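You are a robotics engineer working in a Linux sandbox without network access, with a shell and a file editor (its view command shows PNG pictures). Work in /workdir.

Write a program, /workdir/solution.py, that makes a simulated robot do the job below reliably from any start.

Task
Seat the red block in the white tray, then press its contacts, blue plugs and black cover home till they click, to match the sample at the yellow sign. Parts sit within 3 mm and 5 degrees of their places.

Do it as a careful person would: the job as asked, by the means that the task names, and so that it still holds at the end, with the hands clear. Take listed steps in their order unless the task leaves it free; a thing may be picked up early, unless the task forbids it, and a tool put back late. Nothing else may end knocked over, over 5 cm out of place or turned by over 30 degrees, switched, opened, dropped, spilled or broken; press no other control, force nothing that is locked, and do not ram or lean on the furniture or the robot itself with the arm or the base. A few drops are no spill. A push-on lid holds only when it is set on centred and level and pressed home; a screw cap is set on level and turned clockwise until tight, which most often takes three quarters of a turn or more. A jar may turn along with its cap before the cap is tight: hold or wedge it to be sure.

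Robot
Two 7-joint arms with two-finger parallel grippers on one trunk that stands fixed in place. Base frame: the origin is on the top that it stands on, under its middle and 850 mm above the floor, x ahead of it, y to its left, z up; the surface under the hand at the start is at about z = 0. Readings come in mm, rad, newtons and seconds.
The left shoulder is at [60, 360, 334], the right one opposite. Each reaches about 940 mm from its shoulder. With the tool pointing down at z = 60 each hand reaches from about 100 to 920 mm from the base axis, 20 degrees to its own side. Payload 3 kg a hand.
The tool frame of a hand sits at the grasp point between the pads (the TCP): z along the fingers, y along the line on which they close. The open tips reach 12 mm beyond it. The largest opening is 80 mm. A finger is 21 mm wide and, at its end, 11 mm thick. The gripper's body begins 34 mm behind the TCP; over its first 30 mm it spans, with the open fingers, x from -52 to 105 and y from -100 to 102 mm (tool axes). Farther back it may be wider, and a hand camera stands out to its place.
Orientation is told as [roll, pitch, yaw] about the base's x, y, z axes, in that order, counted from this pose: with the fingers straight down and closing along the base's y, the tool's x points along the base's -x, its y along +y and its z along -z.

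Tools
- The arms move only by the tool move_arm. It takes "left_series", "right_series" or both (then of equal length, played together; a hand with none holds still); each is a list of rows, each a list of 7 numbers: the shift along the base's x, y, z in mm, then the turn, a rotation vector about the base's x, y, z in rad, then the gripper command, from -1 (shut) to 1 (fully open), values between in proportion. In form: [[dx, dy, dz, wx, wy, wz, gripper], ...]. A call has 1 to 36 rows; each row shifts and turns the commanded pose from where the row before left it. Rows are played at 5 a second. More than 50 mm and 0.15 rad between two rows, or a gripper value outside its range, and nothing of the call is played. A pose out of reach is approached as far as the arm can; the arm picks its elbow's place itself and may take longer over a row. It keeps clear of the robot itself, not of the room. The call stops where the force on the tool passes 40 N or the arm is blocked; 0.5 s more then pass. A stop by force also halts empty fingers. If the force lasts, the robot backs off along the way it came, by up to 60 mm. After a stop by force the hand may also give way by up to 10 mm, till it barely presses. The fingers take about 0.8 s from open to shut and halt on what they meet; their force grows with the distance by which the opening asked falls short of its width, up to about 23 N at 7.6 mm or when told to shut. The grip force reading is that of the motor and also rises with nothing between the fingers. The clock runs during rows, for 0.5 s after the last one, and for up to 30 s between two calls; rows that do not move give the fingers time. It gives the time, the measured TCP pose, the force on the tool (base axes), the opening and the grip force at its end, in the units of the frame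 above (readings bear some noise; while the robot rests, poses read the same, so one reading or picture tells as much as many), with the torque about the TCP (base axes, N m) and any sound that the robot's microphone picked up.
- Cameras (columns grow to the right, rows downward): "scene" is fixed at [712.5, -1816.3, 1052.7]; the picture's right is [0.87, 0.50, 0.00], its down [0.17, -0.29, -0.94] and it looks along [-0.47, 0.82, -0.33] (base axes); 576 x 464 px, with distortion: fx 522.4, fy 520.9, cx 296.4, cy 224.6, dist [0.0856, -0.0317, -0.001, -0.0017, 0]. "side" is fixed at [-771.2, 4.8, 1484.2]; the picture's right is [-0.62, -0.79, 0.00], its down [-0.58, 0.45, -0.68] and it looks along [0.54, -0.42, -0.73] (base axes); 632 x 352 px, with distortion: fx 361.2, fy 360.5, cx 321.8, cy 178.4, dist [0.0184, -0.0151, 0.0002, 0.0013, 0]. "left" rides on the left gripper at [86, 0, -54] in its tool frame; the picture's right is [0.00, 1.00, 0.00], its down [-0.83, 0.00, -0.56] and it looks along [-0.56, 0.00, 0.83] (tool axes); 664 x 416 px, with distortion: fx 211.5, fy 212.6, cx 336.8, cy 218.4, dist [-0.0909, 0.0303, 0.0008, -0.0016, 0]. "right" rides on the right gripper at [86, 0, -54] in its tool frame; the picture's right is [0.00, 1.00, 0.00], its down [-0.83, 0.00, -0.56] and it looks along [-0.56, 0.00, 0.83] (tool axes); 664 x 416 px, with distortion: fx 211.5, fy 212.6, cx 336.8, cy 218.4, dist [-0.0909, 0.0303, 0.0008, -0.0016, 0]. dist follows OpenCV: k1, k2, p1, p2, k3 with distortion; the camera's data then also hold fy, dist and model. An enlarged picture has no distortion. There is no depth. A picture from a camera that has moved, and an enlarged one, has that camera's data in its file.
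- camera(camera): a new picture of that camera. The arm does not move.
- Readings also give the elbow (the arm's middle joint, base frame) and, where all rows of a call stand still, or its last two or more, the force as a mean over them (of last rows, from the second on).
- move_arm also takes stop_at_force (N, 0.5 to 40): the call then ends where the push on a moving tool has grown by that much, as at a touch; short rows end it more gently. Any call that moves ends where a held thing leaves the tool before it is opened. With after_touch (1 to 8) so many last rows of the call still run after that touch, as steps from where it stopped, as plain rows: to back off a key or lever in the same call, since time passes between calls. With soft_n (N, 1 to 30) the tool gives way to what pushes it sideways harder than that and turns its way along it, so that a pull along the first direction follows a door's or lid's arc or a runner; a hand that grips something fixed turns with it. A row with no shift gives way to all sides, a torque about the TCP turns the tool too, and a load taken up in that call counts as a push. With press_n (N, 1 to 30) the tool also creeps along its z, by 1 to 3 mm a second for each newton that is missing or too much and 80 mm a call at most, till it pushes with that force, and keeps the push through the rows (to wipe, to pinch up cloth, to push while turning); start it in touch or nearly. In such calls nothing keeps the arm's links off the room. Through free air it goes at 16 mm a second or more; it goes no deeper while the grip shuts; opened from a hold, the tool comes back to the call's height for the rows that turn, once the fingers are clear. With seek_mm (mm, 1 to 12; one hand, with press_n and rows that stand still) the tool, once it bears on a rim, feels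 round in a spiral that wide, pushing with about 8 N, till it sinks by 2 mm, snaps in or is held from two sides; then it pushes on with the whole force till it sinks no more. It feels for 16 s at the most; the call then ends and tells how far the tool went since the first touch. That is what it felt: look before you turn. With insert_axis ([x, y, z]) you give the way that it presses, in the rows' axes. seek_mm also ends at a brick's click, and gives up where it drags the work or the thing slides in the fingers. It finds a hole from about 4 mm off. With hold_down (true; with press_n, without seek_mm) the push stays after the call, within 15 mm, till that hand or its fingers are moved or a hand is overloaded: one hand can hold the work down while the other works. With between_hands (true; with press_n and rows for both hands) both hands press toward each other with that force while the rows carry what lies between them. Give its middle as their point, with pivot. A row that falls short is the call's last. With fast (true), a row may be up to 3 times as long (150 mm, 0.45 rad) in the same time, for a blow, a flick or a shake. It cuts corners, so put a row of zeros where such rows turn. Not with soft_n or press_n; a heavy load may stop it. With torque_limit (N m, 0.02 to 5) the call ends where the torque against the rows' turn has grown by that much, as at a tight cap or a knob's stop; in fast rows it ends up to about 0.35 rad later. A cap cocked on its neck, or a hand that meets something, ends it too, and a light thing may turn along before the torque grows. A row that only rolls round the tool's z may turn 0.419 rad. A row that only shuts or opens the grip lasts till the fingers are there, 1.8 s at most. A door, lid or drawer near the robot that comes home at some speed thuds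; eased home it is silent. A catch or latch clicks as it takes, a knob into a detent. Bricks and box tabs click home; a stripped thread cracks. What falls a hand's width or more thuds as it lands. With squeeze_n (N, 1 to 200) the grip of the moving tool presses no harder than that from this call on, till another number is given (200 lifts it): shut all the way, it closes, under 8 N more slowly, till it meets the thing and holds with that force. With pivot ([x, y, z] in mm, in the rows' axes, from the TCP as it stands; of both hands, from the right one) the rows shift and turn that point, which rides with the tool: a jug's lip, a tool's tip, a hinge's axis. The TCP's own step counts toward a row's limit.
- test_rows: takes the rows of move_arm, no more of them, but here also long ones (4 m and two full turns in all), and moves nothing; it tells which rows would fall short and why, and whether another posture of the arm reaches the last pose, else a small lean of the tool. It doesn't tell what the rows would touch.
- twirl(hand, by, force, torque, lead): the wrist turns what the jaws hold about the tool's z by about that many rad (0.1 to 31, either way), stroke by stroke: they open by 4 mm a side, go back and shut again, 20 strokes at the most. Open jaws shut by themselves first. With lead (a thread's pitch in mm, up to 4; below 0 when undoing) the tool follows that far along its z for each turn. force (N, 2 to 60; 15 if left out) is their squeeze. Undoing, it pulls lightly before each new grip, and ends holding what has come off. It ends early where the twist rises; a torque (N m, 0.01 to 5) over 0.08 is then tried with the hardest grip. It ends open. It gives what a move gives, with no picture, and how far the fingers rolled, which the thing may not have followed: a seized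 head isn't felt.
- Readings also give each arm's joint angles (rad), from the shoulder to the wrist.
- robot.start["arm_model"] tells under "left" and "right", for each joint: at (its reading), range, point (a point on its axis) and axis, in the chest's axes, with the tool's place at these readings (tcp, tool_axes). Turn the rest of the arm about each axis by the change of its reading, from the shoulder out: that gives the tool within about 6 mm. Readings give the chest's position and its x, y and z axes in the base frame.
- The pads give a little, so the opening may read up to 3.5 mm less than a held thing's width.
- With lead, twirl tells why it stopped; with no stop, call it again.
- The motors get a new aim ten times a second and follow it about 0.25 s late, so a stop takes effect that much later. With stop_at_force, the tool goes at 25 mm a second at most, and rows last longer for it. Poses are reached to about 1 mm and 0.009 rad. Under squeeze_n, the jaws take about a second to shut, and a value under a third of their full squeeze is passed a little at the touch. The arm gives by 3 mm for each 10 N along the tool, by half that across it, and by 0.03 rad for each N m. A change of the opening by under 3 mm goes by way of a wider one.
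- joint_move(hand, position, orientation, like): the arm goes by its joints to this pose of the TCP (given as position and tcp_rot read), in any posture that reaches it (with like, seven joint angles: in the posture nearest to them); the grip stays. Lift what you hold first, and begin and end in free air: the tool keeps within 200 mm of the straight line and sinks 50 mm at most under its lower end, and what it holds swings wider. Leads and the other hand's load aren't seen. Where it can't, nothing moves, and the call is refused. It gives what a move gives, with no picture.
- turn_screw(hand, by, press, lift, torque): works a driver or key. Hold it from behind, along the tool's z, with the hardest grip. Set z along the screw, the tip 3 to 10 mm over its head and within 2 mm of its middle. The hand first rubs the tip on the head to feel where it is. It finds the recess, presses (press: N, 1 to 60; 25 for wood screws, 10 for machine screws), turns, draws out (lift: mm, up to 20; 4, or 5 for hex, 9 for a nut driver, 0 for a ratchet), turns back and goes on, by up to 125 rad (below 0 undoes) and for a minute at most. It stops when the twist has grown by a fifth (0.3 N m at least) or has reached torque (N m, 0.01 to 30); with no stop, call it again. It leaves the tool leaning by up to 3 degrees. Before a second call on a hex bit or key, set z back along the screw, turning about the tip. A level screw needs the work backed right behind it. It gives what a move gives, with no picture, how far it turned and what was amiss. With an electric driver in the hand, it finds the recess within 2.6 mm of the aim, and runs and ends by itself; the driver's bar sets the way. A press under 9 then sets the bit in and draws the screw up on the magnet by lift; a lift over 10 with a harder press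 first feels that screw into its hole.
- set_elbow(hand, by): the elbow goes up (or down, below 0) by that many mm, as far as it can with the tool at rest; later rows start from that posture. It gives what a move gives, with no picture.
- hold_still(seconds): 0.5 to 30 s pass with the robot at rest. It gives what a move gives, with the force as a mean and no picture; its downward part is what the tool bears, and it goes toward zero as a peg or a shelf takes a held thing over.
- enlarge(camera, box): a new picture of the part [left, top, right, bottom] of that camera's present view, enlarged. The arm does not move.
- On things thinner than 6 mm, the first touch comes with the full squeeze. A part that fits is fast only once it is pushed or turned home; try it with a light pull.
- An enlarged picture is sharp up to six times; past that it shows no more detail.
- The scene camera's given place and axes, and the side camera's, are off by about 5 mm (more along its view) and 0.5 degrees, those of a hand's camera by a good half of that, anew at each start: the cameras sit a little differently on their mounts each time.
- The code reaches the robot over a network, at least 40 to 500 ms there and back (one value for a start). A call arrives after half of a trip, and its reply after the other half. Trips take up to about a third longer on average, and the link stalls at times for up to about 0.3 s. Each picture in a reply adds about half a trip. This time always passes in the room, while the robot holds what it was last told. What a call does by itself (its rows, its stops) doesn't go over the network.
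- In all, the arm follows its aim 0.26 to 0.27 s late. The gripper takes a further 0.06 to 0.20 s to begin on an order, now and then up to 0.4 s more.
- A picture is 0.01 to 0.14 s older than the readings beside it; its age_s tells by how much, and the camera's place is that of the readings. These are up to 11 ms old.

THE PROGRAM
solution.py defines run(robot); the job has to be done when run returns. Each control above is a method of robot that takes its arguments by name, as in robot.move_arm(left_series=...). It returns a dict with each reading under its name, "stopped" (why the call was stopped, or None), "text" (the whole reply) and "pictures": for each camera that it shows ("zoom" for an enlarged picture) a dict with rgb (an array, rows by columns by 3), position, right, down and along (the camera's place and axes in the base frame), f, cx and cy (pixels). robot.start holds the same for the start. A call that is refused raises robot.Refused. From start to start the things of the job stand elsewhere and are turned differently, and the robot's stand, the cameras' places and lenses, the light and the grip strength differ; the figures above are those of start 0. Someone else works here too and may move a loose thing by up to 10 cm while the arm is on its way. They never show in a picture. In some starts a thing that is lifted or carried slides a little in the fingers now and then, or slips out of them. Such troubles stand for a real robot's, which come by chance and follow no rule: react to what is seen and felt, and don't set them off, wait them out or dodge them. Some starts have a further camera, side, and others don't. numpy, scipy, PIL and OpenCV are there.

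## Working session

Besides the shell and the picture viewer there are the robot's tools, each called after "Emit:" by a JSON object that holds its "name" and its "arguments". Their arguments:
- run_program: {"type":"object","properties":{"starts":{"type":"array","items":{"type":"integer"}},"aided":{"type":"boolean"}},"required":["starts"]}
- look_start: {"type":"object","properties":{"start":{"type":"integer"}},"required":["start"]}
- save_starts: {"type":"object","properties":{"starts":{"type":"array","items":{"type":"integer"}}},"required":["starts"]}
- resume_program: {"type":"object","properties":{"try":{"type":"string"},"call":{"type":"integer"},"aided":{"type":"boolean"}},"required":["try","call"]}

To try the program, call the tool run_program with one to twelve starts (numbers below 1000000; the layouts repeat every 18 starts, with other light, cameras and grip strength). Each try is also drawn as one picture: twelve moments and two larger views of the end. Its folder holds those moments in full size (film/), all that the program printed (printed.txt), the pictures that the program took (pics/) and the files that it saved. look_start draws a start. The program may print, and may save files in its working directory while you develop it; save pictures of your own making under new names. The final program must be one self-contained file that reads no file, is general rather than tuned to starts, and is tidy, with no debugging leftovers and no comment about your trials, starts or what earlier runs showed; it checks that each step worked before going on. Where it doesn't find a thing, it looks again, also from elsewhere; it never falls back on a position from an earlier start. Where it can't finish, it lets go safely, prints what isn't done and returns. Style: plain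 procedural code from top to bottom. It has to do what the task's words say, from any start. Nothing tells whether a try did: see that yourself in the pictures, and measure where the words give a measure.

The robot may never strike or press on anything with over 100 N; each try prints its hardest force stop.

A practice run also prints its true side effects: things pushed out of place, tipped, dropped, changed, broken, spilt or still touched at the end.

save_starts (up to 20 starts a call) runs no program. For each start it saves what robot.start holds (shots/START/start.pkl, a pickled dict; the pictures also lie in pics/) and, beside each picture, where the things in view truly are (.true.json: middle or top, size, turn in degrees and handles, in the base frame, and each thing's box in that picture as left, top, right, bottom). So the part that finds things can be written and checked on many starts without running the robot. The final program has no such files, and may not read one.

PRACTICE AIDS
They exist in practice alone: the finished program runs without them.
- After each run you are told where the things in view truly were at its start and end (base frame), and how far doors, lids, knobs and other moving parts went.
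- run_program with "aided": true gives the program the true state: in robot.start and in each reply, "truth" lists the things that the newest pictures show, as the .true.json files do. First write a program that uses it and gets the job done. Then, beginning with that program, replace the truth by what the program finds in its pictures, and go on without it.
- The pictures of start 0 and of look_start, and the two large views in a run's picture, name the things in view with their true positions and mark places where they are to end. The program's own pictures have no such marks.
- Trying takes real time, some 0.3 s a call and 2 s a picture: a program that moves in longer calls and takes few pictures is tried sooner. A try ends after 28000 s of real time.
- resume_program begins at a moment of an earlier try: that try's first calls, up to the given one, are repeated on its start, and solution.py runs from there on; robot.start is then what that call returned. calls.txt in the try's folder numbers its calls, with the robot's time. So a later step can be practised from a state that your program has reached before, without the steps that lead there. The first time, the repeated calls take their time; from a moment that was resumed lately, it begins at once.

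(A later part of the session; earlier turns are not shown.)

```bash
cd /workdir && cat src/c_pins.py src/d_motion.py
```

```text
def pin_kind(pics, pose, screens=()):
    points = place(pose, [[0, 0, h] for h in np.arange(20, 35, 2.0)])
    gold, blue = hue_at(pics, points, "gold", screens), hue_at(pics, points, "blue", screens)
    return "gold" if gold > 0.25 else "blue" if blue > 0.3 else "silver"


def middle(name, pose):
    return place(pose, [0, 0, (PIN_LENGTH[name] if name in PIN_LENGTH else SIZE[name][2]) / 2])


def without(pic, things):
    """A copy of the picture in which the edges that belong to these things are wiped out."""
    wipe = np.zeros(pic["rgb"].shape[:2], np.uint8)
    for name, pose in things:
        width = int(2 + 3 * pic["f"] / np.linalg.norm(pose[0] - pic["pose"][0]))
        for body in thing_boxes(name, pose):
            if local(pic["pose"], corners(body))[:, 2].min() < 20:
                continue
            uv = project(pic, corners(body)).round().astype(int)
            for a, b in BOX_EDGES:
                cv2.line(wipe, uv[a].tolist(), uv[b].tolist(), 1, width)
            if name == "sample" or name in PIN_LENGTH:
                cv2.fillConvexPoly(wipe, cv2.convexHull(uv), 1)
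        for uv in project(pic, model_of(name)(pose, pic["pose"][0])[0]).clip(-999, 9999).round().astype(int):
            cv2.circle(wipe, uv.tolist(), width // 2 + 1, 1, -1)
    return dict(pic, edges=pic["edges"] * (1 - wipe)[..., None])


def draped(grid, bodies):
    """The grid after it has been laid over the tops of these boxes."""
    for pose, half in bodies:
        over = (np.abs(local(pose, grid))[..., :2] < half[:2]).all(-1)
        grid[over, 2] = np.maximum(grid[over, 2], pose[0][2] + half[2])
    return grid


def edge_density(pics, grid, heights, taken):
    """For each place of the grid, how clearly all pictures show edges at these heights above it."""
    total, views = np.zeros(grid.shape[:2]), np.zeros(grid.shape[:2])
    for pic in pics:
        blur = 2.5 * pic["f"] / np.linalg.norm(pic["pose"][0] - grid.mean((0, 1)))
        strength = cv2.GaussianBlur(np.linalg.norm(pic["edges"], axis=-1), (0, 0), blur)[..., None]
        seen = in_view(pic, grid[::3, ::3] + max(heights) * EZ, taken).repeat(3, 0).repeat(3, 1)[:len(grid), :len(grid)]
        total += seen * np.mean([np.log(sample(strength, project(pic, grid + h * EZ))[..., 0] + 0.05) for h in heights], 0)
        views += seen
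    return np.exp((total - 1.0) / (views + 0.5)) * (views > 1) * (distance_to(taken, grid + 5 * EZ) > 1.5)


def pin_scores(pics, feet, axes):
    axes = np.broadcast_to(axes, feet.shape)
    shown, total = np.sum([support(p, pin_outline("silver", feet, axes, p["pose"][0])) for p in pics], axis=0)
    return shown / (total + 5.0)


def standing_pins(pics, grid, taken, count):
    density = edge_density(pics, grid, (8.0, 17.0, 26.0, 36.0), taken)
    likely = density > np.sort(density.ravel())[-4000:][0]
    score = np.zeros(density.shape)
    score[likely] = pin_scores(pics, grid[likely], EZ)
    return [(grid[i, j], np.eye(3)) for i, j in peaks(score, count, 5)]


def raised_pin(pics, foot):
    """The best place near this one for a pin that stands in a hole or hangs by its collar on an edge."""
    feet = ground_grid(foot, 4.5, 1.5, foot[2]).reshape(-1, 3)
    return feet[np.argmax(pin_scores(pics, feet, EZ))], np.eye(3)


def lying_pin(pics, spot):
    axes = np.array([turn(a, 3.0) @ EX for a in range(0, 360, 10)])[:, None]
    along, across = (g.reshape(-1, 1) for g in np.meshgrid(np.arange(6, 37, 3.0), np.arange(-3, 3.1, 1.5)))
    feet = spot + 6.5 * EZ - along * axes * [1, 1, 0] + across * np.cross(EZ, axes)
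    i, j = np.unravel_index(np.argmax(pin_scores(pics, feet, axes)), feet.shape[:2])
    return feet[i, j], swing(EZ, axes[i, 0])


def settle_pin(pics, pose, screens):
    """The kind and pose of the pin that fits best near this pose."""
    spread = (3, 3, 3, 5, 5, 0.01) if tilt(pose) > 45 else (3, 3, 1, 4, 4, 0.01)
    for reaches in ((2.5, 1.5), (1, 0.7)):
        kind = pin_kind(pics, pose, screens)
        pose = fit(pics, model_of(kind), pose, spread, reaches, screens)
    return kind, pose


def find_pins(pics, centre, half, parts, seated, count, guesses):
    """The loose pins within this square, on the table or on a part, as (kind, pose, quality), the surest first."""
    things = list(parts.items()) + seated
    taken, bases = boxes_of(things) + trunk_boxes(), [part for part in parts.items() if part[0] != "sample"]
    whole, pics = pics, [without(pic, things) for pic in pics]

    def judge(kind, pose, screens):
        shown, own = (quality(views, model_of(kind), pose, screens) for views in (whole, pics))
        if tilt(pose) < 45:
            return min(shown, 3.5 * own)
        free = distance_to(taken, place(pose, [[0, 0, 4], [0, 0, SHANK], [0, 0, 34]])).min() > 2.0
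        return free * min(shown, 1.3 * own) - 0.06

    grid = draped(ground_grid(centre, half, np.clip(half / 80, 1.2, 2.0), 0.0), boxes_of(bases))
    poses = guesses + standing_pins(pics, grid, taken, count)
    feet = [foot[0] * [1, 1, 0] + (pose[0][2] + SIZE[name][2] - SHANK) * EZ for foot in poses for name, pose in bases
            if 0 < distance_to(thing_boxes(name, pose), foot[0] * [1, 1, 0] + (pose[0][2] + 5) * EZ) < 10]
    feet += [foot for name, pose in bases for foot in place(pose, FEET_IN_HOLES[name]) if np.abs(foot - centre)[:2].max() < half]
    poses += [raised_pin(pics, foot) for foot in feet]
    poses += [lying_pin(pics, grid[i, j]) for i, j in peaks(edge_density(pics, grid, (5.0,), taken), count // 2, 7)]
    pins, found = [], boxes_of(seated)
    for kind, pose in sorted((settle_pin(pics, pose, taken) for pose in poses), key=lambda pin: -judge(*pin, taken)):
        score, spot = judge(kind, pose, taken + found), middle(kind, pose)
        if score > 0.1 and distance_to(found, spot) > (3 if score > CERTAIN else 15):
            pins.append((kind, pose, score))
            found += [(body[0], body[1] + 1.5) for body in thing_boxes(kind, pose)]
    return pins


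# ---------------------------------------------------------------- moving

class Trouble(Exception):
    """A step did not work out."""


def note(cell, reply):
    cell.now.update({key: value for key, value in reply.items() if key != "pictures"})
    cell.clicks += reply["text"].count("snap")
    return reply


def tool_pose(cell, hand):
    rotation = Rotation.from_euler("xyz", cell.now[hand + "_tcp_rot"]).as_matrix() @ TOOL_DOWN
    return np.array(cell.now[hand + "_position"], float), rotation


def tool_at(position, yaw, pitch=0.0):
    return np.array(position, float), turn(yaw, pitch) @ TOOL_DOWN


def at_height(pose, z):
    return shifted(pose, max(z - pose[0][2], 0.0) * EZ)


def to_polar(hand, pose):
    """A tool pose as seen from the shoulder: radius, bearing, height, lean (two numbers), twist of the wrist."""
    way = pose[0] - SHOULDER[hand]
    rotation = turn(-heading(way)) @ pose[1] @ TOOL_DOWN
    lean = swing(EZ, rotation[:, 2])
    twist = wrap(heading((lean.T @ rotation)[:, 0]) - EASY_YAW[hand])
    return np.array([np.hypot(*way[:2]), heading(way), way[2], *Rotation.from_matrix(lean).as_rotvec(degrees=True)[:2], twist])


def from_polar(hand, polar):
    radius, bearing, height, lean_x, lean_y, twist = polar
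    lean = Rotation.from_rotvec([lean_x, lean_y, 0], degrees=True).as_matrix()
    return (SHOULDER[hand] + turn(bearing) @ [radius, 0, height],
            turn(bearing) @ lean @ turn(twist + EASY_YAW[hand]) @ TOOL_DOWN)


def strain(hand, pose):
    """How near a pose is to the limits of the elbow and the wrist; above 1 it is beyond them."""
    _, bearing, _, lean_x, _, twist = polar = to_polar(hand, pose)
    inward = from_polar(hand, np.r_[polar[:5], -EASY_YAW[hand]])[1][:, 0]
    wrist = pose[0] - 210 * pose[1][:, 2] + 88 * inward
    stretch = np.linalg.norm(wrist - SHOULDER[hand])
    return max(abs(stretch - 450) / 245, (abs(twist) + 0.5 * abs(lean_x)) / 155)


def glide(hand, start, goal, step=44.0):
    """The poses after the start on the way to the goal, on an arc about the shoulder."""
    a, b = to_polar(hand, start), to_polar(hand, goal)
    by = b - a
    length = np.linalg.norm([by[0], np.radians(by[1]) * max(a[0], b[0]), by[2]])
    swept = np.hypot(by[1] + by[5], np.hypot(by[3], by[4]) + 0.5 * abs(by[1]) * (np.abs([a[3:5], b[3:5]]).max() > 5))
    count = int(np.ceil(max(length / step, swept / 7.5, 1e-3)))
    return [from_polar(hand, a + t * by) for t in np.linspace(0, 1, count + 1)[1:]]


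def rows_for(cell, hand, poses):
    grip = cell.opening[hand] / 40.0 - 1.0
    return [[*map(float, b[0] - a[0]), *map(float, Rotation.from_matrix(b[1] @ a[1].T).as_rotvec()), float(grip)]
            for a, b in zip([cell.aimed[hand]] + poses, poses)]


def play(cell, hand, poses, **options):
    """Moves through these poses and tells whether the move was stopped.

    The arm's play is mostly random, so the next move makes up for only a part of what this one missed.
    """
    rows = rows_for(cell, hand, poses)
    for first in range(0, len(rows), 36):
        stopped = note(cell, cell.robot.move_arm(**{hand + "_series": rows[first:first + 36]}, **options))["stopped"]
        if stopped:
            break
    tool = tool_pose(cell, hand)
    missed = stopped or "press_n" in options or np.linalg.norm(tool[0] - poses[-1][0]) > 4 or angle_between(tool[1][:, 0], poses[-1][1][:, 0]) > 2
    cell.aimed[hand] = tool if missed else blend(poses[-1], tool, 0.4)
    if hand in cell.load and cell.now[hand + "_width"] < cell.load[hand].width - 2.5:
        cell.lost = load_pose(cell, hand)[0]
        del cell.load[hand]
        raise Trouble("it slipped out of the fingers")
    return bool(stopped)


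def move(cell, hand, goal, step=44.0, **options):
    return play(cell, hand, glide(hand, cell.aimed[hand], goal, step), **options)


def nudge(cell, hand, by, step=44.0, **options):
    return move(cell, hand, shifted(cell.aimed[hand], by), step, **options)


def set_fingers(cell, hand, opening):
    cell.opening[hand] = min(opening, 80.0)
    play(cell, hand, [cell.aimed[hand]])
    return cell.now[hand + "_width"]


def load_pose(cell, hand):
    return compose(tool_pose(cell, hand), cell.load[hand].pose)


def obstacles(cell, but=None, least=0.15):
    """The boxes of all things but one; the lower the least quality, the more of the doubtful ones are among them."""
    things = list(cell.parts.items()) + [pin[:2] for pin in cell.pins if pin[2] > least] + seated_pins(cell)
    return boxes_of([thing for thing in things if thing[1] is not but]) + cell.outskirts * (least < SURE)


def seated_pins(cell):
    return [(kind, hole_pose(cell, hole, -SHANK)) for hole, kind in cell.seated.items()]


def hole_pose(cell, hole, height):
    return compose(cell.parts["block"], (HOLES[hole] + height * EZ, np.eye(3)))


def load_boxes(cell, hand, tool):
    return thing_boxes(cell.load[hand].name, compose(tool, cell.load[hand].pose)) if hand in cell.load else []


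def hand_shape(cell, hand):
    bodies = finger_boxes(ORIGIN, max(cell.opening[hand], cell.now[hand + "_width"])) + palm_boxes(ORIGIN)
    load = load_boxes(cell, hand, ORIGIN)
    return shape_of(bodies + load + [(shifted(pose, 8 * EZ), half) for pose, half in load], 12.0, PALM_BALLS)


def route(cell, hand, goal):
    """The lowest way up, across and down to the goal that keeps the hand and its load clear of all things."""
    start, shape = cell.aimed[hand], hand_shape(cell, hand)
    things = obstacles(cell) + [CLUTTER]
    for z in np.arange(min(start[0][2], goal[0][2]), 450, 8.0):
        up, over = at_height(start, z), at_height(goal, z)
        if all(gap(shape, pose, things) > 12 for pose in [up] + glide(hand, up, over, 16.0)[::-1]):
            break
    poses = glide(hand, start, up) + [up] if up[0][2] > start[0][2] else []
    poses += glide(hand, up, over)
    return poses + [over] + glide(hand, over, goal) if over[0][2] > goal[0][2] else poses


def way_to(cell, hand, goal, then=()):
    """The route to the goal, or None unless it and the poses that are to follow are in reach.

    A shortfall on leaving the present place does not count, since every route begins like that.
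    """
    if max(strain(hand, pose) for pose in (goal, *then)) > 1:
        return None
    poses = route(cell, hand, goal)
    trial = poses + [pose for a, b in zip((goal, *then), then) for pose in glide(hand, a, b)]
    rows = rows_for(cell, hand, trial[::-1][::len(trial) // 36 + 1][::-1])
    short = re.search(r"fall short\D*([\d, ]*)", cell.robot.test_rows(**{hand + "_series": rows})["text"])
    return poses if not short or len(poses) > 3 and short[1].strip() in ("1", "2", "1, 2") else None


def raise_elbow(cell, hand, allowed):
    """Brings the elbow back up when it has swung out to one side by more than is allowed."""
    side = unit(np.cross(EZ, place(tool_pose(cell, hand), -210 * EZ) - SHOULDER[hand]))
    if abs((cell.now[hand + "_elbow"] - SHOULDER[hand]) @ side) > allowed:
        note(cell, cell.robot.set_elbow(hand=hand, by=150))


def unwind(cell, hand):
    """Brings an arm back to its plain posture when its upper arm has wound round its own axis."""
    joints, side = cell.now[hand + "_joint angles"], -np.sign(SHOULDER[hand][1])
    if abs(joints[2]) < 1.2:
        return
    move(cell, hand, at_height(cell.aimed[hand], 240.0))
    _, bearing, _, _, _, twist = np.radians(to_polar(hand, tool_pose(cell, hand)))
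    plain = [side * bearing, joints[1] * np.cos(joints[2]), 0, joints[3], 0, joints[5], -side * twist - np.pi / 4]
    with contextlib.suppress(cell.robot.Refused):
        note(cell, cell.robot.joint_move(hand=hand, position=list(cell.now[hand + "_position"]),
                                         orientation=list(cell.now[hand + "_tcp_rot"]), like=list(map(float, plain))))
    cell.aimed[hand] = tool_pose(cell, hand)


def travel(cell, hand, goal, then=()):
    """Goes to the goal if it can, and tells whether it did."""
    poses = way_to(cell, hand, goal, then)
    if poses is None:
        return False
    shape, things = hand_shape(cell, hand), obstacles(cell)
    tight = len(poses) > 1 and gap(shape, goal, things) < 10
    while tight and len(poses) > 1 and gap(shape, poses[-1], things) < 10:
        del poses[-1]
    if play(cell, hand, poses) or tight and move(cell, hand, goal, 8.0, stop_at_force=6.0):
        raise Trouble("the arm was stopped on its way")
    raise_elbow(cell, hand, 120)
    return np.linalg.norm(tool_pose(cell, hand)[0] - goal[0]) < 15


def rest(cell, hand):
    """Takes the hand out of the way, to where the upper arm stands upright and the elbow stays clear of the room."""
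    goal = tool_at(REST[hand], heading(REST[hand] - SHOULDER[hand]) + EASY_YAW[hand])
    if np.linalg.norm(tool_pose(cell, hand)[0] - goal[0]) > 40:
        raise_elbow(cell, hand, 50)
        if play(cell, hand, route(cell, hand, goal)):
            raise Trouble("the arm was stopped on its way")


def effort(hand, pose):
    """The strain at a pose and on the way down to it."""
    return max(strain(hand, pose), strain(hand, at_height(pose, 115.0)))


def ranked(cell, options, touching, room=0.8, later_cost=lambda hand, pose: 0.0):
    """Of the options (cost, hand, tool pose, opening), those with room for the hand, the best first."""
    queue, fingers, palm = [], {}, shape_of(palm_boxes(ORIGIN), 8.0, PALM_BALLS)
    firm, sure = (obstacles(cell, touching, least) + [TABLE] for least in (1.0, SURE))
    possible = obstacles(cell, touching)
    for index, (cost, hand, pose, opening) in enumerate(options):
        turning = abs(to_polar(hand, pose)[5] - to_polar(hand, tool_pose(cell, hand))[5])
        load, crossing = effort(hand, pose), max(0, 270 - np.linalg.norm((pose[0] - SHOULDER[OTHER[hand]])[:2]))
        if load < 1:
            heapq.heappush(queue, (cost + 3 * load ** 4 + turning / 120 + crossing / 15 + 3 * (hand != cell.hand), index, False))
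    refused = []
    while queue:
        cost, index, measured = heapq.heappop(queue)
        _, hand, pose, opening = options[index]
        if not measured:
            if opening not in fingers:
                fingers[opening] = shape_of(finger_boxes(ORIGIN, opening), 4.0)
            if gap(palm, pose, firm) > 1.5 and gap(palm, pose, sure) > -3 and gap(fingers[opening], pose, sure) > room:
                tips, body = gap(fingers[opening], pose, possible), gap(palm, pose, possible)
                cost += 0.6 * max(0, 8 - tips) + 0.3 * max(0, 12 - body) + 4 * (min(tips, body) < room)
                heapq.heappush(queue, (cost + later_cost(hand, pose), index, True))
        elif not any(other == hand and np.abs(pose[1] - rotation).max() < 0.19 for other, rotation in refused):
            yield hand, pose, opening
            refused.append((hand, pose[1]))
```

```bash
cd /workdir && cat src/e_look.py
```

```text
# ---------------------------------------------------------------- looking

def camera_pose(picture):
    axes = np.stack([picture["right"], picture["down"], picture["along"]], axis=1)
    return np.array(picture["position"], float), Rotation.from_matrix(axes).as_matrix()


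def note_mount(cell, hand, picture):
    """Adds a picture's pose to the running mean of where the camera sits on the tool."""
    cell.photos[hand] += 1
    mount = compose(inverse(tool_pose(cell, hand)), camera_pose(picture))
    cell.mount[hand] = blend(cell.mount.get(hand, mount), mount, 1 / cell.photos[hand])


def photograph(cell, hand, points):
    """An enlarged picture of the part of the hand camera's view that holds these points."""
    lens = cell.robot.start["pictures"][hand]
    rays = local(compose(tool_pose(cell, hand), cell.mount[hand]), points)
    rays = (rays[:, :2] / np.maximum(rays[:, 2:], 1.0)).clip(-1.5, 1.5)
    uv = rays * (1 + lens["dist"][0] * (rays ** 2).sum(1, keepdims=True).clip(0, 1)) * lens["f"] + [lens["cx"], lens["cy"]]
    size = np.array(lens["rgb"].shape[1::-1])
    low, high = np.clip(uv.min(0), 0, size - 40), np.clip(uv.max(0), 40, size)
    shot = cell.robot.enlarge(camera=hand, box=[int(round(v)) for v in (*low, *high)])["pictures"]["zoom"]
    note_mount(cell, hand, shot)
    given, rgb = camera_pose(shot), shot["rgb"].astype(np.float32)
    tool = compose(given, inverse(cell.mount[hand]))
    screens = finger_boxes(tool, cell.now[hand + "_width"]) + palm_boxes(tool)[:1]
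    sharpness = shot["f"] / np.linalg.norm(np.mean(points, axis=0) - given[0])
    return {"rgb": rgb, "edges": edge_field(rgb, max(1.1, 0.6 * sharpness)), "f": shot["f"],
            "centre": np.array([shot["cx"], shot["cy"]]), "given": given, "tool": tool, "screens": screens,
            "load": [(body[0], body[1] + 2.0) for body in load_boxes(cell, hand, tool)],
            "pose": compose(given, cell.correction.get(hand, ORIGIN))}


def around(pose, x, y, low, high):
    return corners(box(pose, (-x, -y, low), (x, y, high)))


def view_pose(cell, hand, target, yaw, pitch, distance):
    """The tool pose from which the camera has the target in the middle of its free view."""
    tool = tool_at(np.zeros(3), yaw, pitch)
    eye = compose(tool, cell.mount[hand])
    return shifted(tool, target - eye[0] - distance * unit(eye[1] @ [0, -0.25, 1]))


def look_from(cell, hand, poses, points, count):
    """Pictures of these points from the first few of the poses that are clear, in reach and well apart."""
    pics = []
    for pose in poses:
        if len(pics) == count:
            break
        fresh = not near_any(place(pose, cell.mount[hand][0]), [pic["given"][0] for pic in pics], 85)
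        if fresh and gap(hand_shape(cell, hand), pose, obstacles(cell)) > 20 and travel(cell, hand, pose):
            pics.append(photograph(cell, hand, points))
    return pics


def in_sight(cell, hand, tool, points):
    """Tells for each point whether the camera would see it, past the fingers and their load, with the tool at this pose."""
    eye = compose(tool, cell.mount[hand])
    x, y, z = local(eye, points).T
    screens = finger_boxes(tool, max(cell.opening[hand], cell.now[hand + "_width"])) + load_boxes(cell, hand, tool)
    return (abs(x) < z) & (-0.8 * z < y) & (y < 0.5 * z) & ~blocked([(pose, half + 5) for pose, half in screens], eye[0], points)


def close_views(cell, hand, spot):
    """Tool poses from which the camera sees this spot from close by, the handiest first."""
    tool, parts, views = tool_pose(cell, hand), boxes_of(cell.parts.items()), []
    yaw = heading(spot - SHOULDER[hand]) + EASY_YAW[hand] + to_polar(hand, tool)[5]
    for twist, pitch, back, side in itertools.product(range(-135, 181, 45), (0, -20, 20), (90, 30, 140), (60, -60, 0, 130, -130)):
        eye = spot + turn(yaw + twist) @ [-back, side, 175.0]
        pose = tool_at(np.zeros(3), yaw + twist, pitch)
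        pose = shifted(pose, eye - place(pose, cell.mount[hand][0]))
        if in_sight(cell, hand, pose, spot + 20 * np.array([EX, EY, -EX, -EY])).all() and not blocked(parts, eye, spot):
            turning = abs(to_polar(hand, pose)[5] - to_polar(hand, tool)[5])
            views.append((turning / 90 + abs(pitch) / 15 + abs(np.hypot(back, side) - 110) / 25
                          + 3 * strain(hand, pose) ** 4 + np.linalg.norm(pose[0] - tool[0]) / 1000, pose))
    return [pose for _, pose in sorted(views, key=lambda view: view[0]) if strain(hand, pose) < 0.97]


def hands_for(cell, spot):
    """Both hands: first the one at work, unless the other is much nearer to this spot."""
    return sorted(SHOULDER, key=lambda hand: np.linalg.norm(spot - SHOULDER[hand]) - 330 * (hand == cell.hand))


def inspect(cell, spot, points):
    """Two close pictures of these points, from different sides."""
    for hand in hands_for(cell, spot):
        use_hand(cell, hand)
        pics = look_from(cell, hand, close_views(cell, hand, spot), points, 2)
        if len(pics) == 2:
            return pics
    return []


def views_of(cell, hand, target, angles):
    easy = heading(target - SHOULDER[hand]) + EASY_YAW[hand]
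    return [view_pose(cell, hand, target, easy + yaw, pitch, distance) for yaw, pitch, distance in angles]


def mark_position(pic, pose, mark):
    """Where the picture shows the tray's yellow dot (mark 0) or the recess of one of its screws."""
    radius, step = (4.5, 0.15) if mark == 0 else (1.4, 0.15)
    grid = place(pose, ground_grid(TRAY_MARKS[mark], 2 * radius + 2.4, step, TRAY_MARKS[mark][2]))
    rgb = sample(pic["rgb"], project(pic, grid))
    signal = rgb[..., :2].mean(-1) - rgb[..., 2] if mark == 0 else -rgb.mean(-1)
    r = np.linalg.norm(ground_grid((0, 0), round(1.8 * radius / step) * step, step, 0.0), axis=-1)
    disc, near = np.clip((radius - r) / 0.5 + 0.5, 0, 1), r < 1.6 * radius
    score = cv2.matchTemplate(signal, ((disc - disc[near].mean()) * near).astype(np.float32), cv2.TM_CCORR)
    top = np.maximum(score - (score.max() - 0.1 * np.ptp(score)), 0)
    i, j = np.array(ndimage.center_of_mass(top)) + len(r) // 2
    return project(pic, sample(grid.astype(np.float32), np.array([j, i])))


def calibrate(cell, hand):
    """Finds how the hand's camera really sits on its mount, from the tray's marks seen from several sides."""
    centre = place(cell.parts["tray"], [0, 0, 24])
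    angles = [(-100, 0, 200), (0, 30, 220), (100, 0, 190), (10, 0, 170), (-55, 10, 220), (55, 10, 220), (-20, 15, 260)]
    pics = look_from(cell, hand, views_of(cell, hand, centre, angles), around(cell.parts["tray"], 84, 56, 24, 24), 4)
    screens = boxes_of(seated_pins(cell) + [part for part in cell.parts.items() if part[0] == "block"])
    seen = []
    for pic in pics:
        tray = find_part([pic], "tray", centre, 90, screens=screens)
        if tray is not None:
            tray = fit([pic], model_of("tray"), tray, (3, 3, 5, 1, 1, 2), (1.5, 1, 0.7), screens)
            shown = in_view(pic, place(tray, TRAY_MARKS), screens)
            seen += [(pic, mark, mark_position(pic, tray, mark)) for mark in np.flatnonzero(shown)]

    def unpack(x):
        return (x[:3], Rotation.from_rotvec(x[3:6] / 1000).as_matrix()), flat_pose(*x[6:8], 0, x[8])

    def misses(x):
        correction, tray = unpack(x)
        marks = place(tray, TRAY_MARKS)
        errors = [(project(dict(pic, pose=compose(pic["given"], correction)), marks[mark]) - uv)
                  * np.linalg.norm(marks[mark] - pic["given"][0]) / pic["f"] for pic, mark, uv in seen]
        return np.r_[np.ravel(errors), x[:3] / 30, x[3:6] / 50]

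    x = np.r_[np.zeros(6), centre[:2], heading(cell.parts["tray"][1][:, 0])]
    for loss in ("soft_l1", "cauchy"):
        x = least_squares(misses, x, loss=loss, f_scale=0.2).x
    if (np.linalg.norm(misses(x)[:-6].reshape(-1, 2), axis=1) < 0.5).sum() < 10:
        raise Trouble("the tray's marks were not seen well enough to check the camera")
    cell.correction[hand], cell.parts["tray"] = unpack(x)


def use_hand(cell, hand):
    rest(cell, OTHER[hand])
    cell.hand = hand
    unwind(cell, hand)
    if hand not in cell.correction:
        calibrate(cell, hand)


def note_part(cell, name, pose):
    cell.parts[name] = pose
    if name == "block" and cell.joined:
        cell.parts["tray"] = shifted(pose, -POCKET_FLOOR * EZ)


def find_parts(cell, pics, names, centre, half):
    for name in names:
        pair = ("tray", "block") if cell.joined and name == "block" else (name,)
        others = [part for part in cell.parts.items() if part[0] not in pair]
        pose = find_part(pics, name, centre, half, boxes_of(others), POCKET_FLOOR * (len(pair) - 1))
        if pose is not None:
            note_part(cell, name, pose)


def get_bearings(cell):
    """Finds the sample, the tray and the block from high above the table."""
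    rest(cell, "left")
    wanted = ("sample", "tray", "block")
    for x, y, yaw in ((400, -50, 45), (400, 150, 45), (450, -300, 0), (550, -50, 20), (330, -100, 90)):
        spot = flat_pose(x, y, 0, yaw)
        for pic in look_from(cell, "right", [view_pose(cell, "right", spot[0], yaw, 14, 480)], around(spot, 260, 470, 0, 0), 1):
            find_parts(cell, [pic], wanted, spot[0], 430)
        if all(name in cell.parts for name in wanted):
            cell.area = work_area(cell)
            cell.outskirts = outskirts(cell)
            return calibrate(cell, "right")
    raise Trouble("not found: " + ", ".join(name for name in wanted if name not in cell.parts))


def overlook(cell, area, half, height, count):
    """Pictures of a patch of the table from places round it; each call uses other places."""
    cell.surveys += 1
    hand, poses = cell.hand, []
    area = min((area, compose(area, flat_pose(0, 0, 0, 180))),
               key=lambda frame: abs(to_polar(hand, tool_at(frame[0], heading(frame[1][:, 0])))[5]))
    for angle in 47.0 * cell.surveys + np.array([0, 180, 90, 270, 45, 225, 135, 315]):
        offset = turn(angle) @ EX * [0.25, 0.45, 0] * height + height * EZ
        tool = tool_at(np.zeros(3), heading(area[1][:, 0]), 19 + np.degrees(np.arctan2(offset[0], height)))
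        poses.append(shifted(tool, place(area, offset) - place(tool, cell.mount[hand][0])))
    pics = look_from(cell, hand, poses, around(area, *half, 0, 40), count)
    return pics if len(pics) > 1 else []


def in_bounds(cell, spot):
    """Whether a spot lies in the work area, where a hand can get at it."""
    return (spot[0] > 60 and distance_to(cell.outskirts, spot) > 30 and distance_to(trunk_boxes(), spot) > 45
            and distance_to(sign_boxes(cell.parts["sample"]), spot) > 15)


def visits(pin, spots):
    return sum(np.linalg.norm(middle(*pin[:2]) - spot) < 10 for spot in spots)


def note_pins(cell, pics, centre, half, count, least):
    """Replaces what is known of the loose pins in this square by what the pictures show."""
    known = [pose for kind, pose, _ in cell.pins if np.abs(middle(kind, pose) - centre)[:2].max() < half]
    found = [pin for pin in find_pins(pics, centre, half, cell.parts, seated_pins(cell), count, known)
             if in_bounds(cell, middle(*pin[:2])) and pin[2] > (SURE if visits(pin, cell.in_vain) else least)]
    fresh = [middle(*pin[:2]) for pin in found]
    cell.pins = found + [pin for pin in cell.pins if np.abs(middle(*pin[:2]) - centre)[:2].max() > half - 12
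                         and not near_any(middle(*pin[:2]), fresh, 10)]


def near_any(point, others, distance):
    return any(np.linalg.norm(point - other) < distance for other in others)


def work_area(cell):
    """A frame in the middle of the table's used part, with y along the row of parts and x away from the robot."""
    row = cell.parts["sample"][0] - cell.parts["block"][0]
    centre, across = cell.parts["block"][0] + 0.45 * row, unit(np.cross(row, EZ))
    across *= np.sign(across @ centre)
    return flat_pose(*(centre - 40 * across)[:2], 0, heading(across))


def outskirts(cell):
    """Boxes that stand for whatever else may be on the table round the work area."""
    low, high = sorted(local(cell.area, cell.parts[name][0])[1] for name in ("block", "sample"))
    return [box(cell.area, (x0, y0, -50), (x1, y1, 150)) for x0, x1, y0, y1 in (
        (-900, -280, -900, 900), (280, 900, -900, 900), (-280, 280, -900, low - 140), (-280, 280, high + 140, 900))]


def missing_parts(cell):
    held = [load.name for load in cell.load.values()]
    return [name for name in ("block", "cover") if name not in cell.parts and name not in held]


def survey(cell):
    """Looks for the parts and pins anew, over the whole work area at once."""
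    use_hand(cell, "right")
    pics = overlook(cell, cell.area, (210, 330), 390, 4)
    if pics:
        held = [load.name for load in cell.load.values()] + ["sample"] + ["tray"] * cell.joined
        find_parts(cell, pics, [name for name in SIZE if name not in held], cell.area[0], 360)
        note_pins(cell, pics, cell.area[0], 290, 24, 0.1)


def search_patch(cell, spot):
    """Looks more closely round one spot, also for parts that do not lie flat."""
    use_hand(cell, hands_for(cell, spot)[0])
    pics = overlook(cell, (spot * [1, 1, 0], cell.area[1]), (130, 150), 290, 3)
    if pics:
        find_parts(cell, pics, missing_parts(cell), spot, 190)
        for name in missing_parts(cell):
            pose = find_propped_part(pics, name, spot, cell.parts["sample"])
            if pose is not None:
                cell.parts[name] = pose
        note_pins(cell, pics, spot, 135, 14, 0.15)


def search(cell):
    """Looks where something was lost; else over the whole work area, at once or patch by patch in turn."""
    if cell.lost is not None:
        spot, cell.lost = cell.lost, None
        return search_patch(cell, spot)
    cell.searches += 1
    if cell.searches > 9:
        raise Trouble("it was not found")
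    if cell.searches % 3:
        survey(cell)
    else:
        for x, y in ((-120, 230), (-120, 0), (-120, -230), (120, -230), (120, 0), (120, 230)):
            search_patch(cell, place(cell.area, [x, y, 0]))


def read_sample(cell):
    """Notes the kind of pin in each hole of the sample."""
    pose = cell.parts["sample"]
    target, front = place(pose, [0, 0, 50]), heading(pose[1][:, 1])
    for hand in ("right", "left"):
        use_hand(cell, hand)
        poses = [view_pose(cell, hand, target, front + yaw, pitch, 220) for yaw, pitch in (
            (180, 34), (100, 0), (-100, 0), (60, 0), (-60, 0), (0, 0), (140, 20), (-140, 20))]
        pics = look_from(cell, hand, poses, around(pose, 78, 48, 24, 66), 2)
        pose = find_part(pics, "sample", target, 90) if pics else None
        if pose is not None:
            cell.parts["sample"] = pose
            cell.pattern = [pin_kind(pics, compose(pose, (hole + 4.5 * EZ, np.eye(3))), sign_boxes(pose)) for hole in HOLES]
            return
        pose = cell.parts["sample"]
    raise Trouble("the sample could not be read")
```

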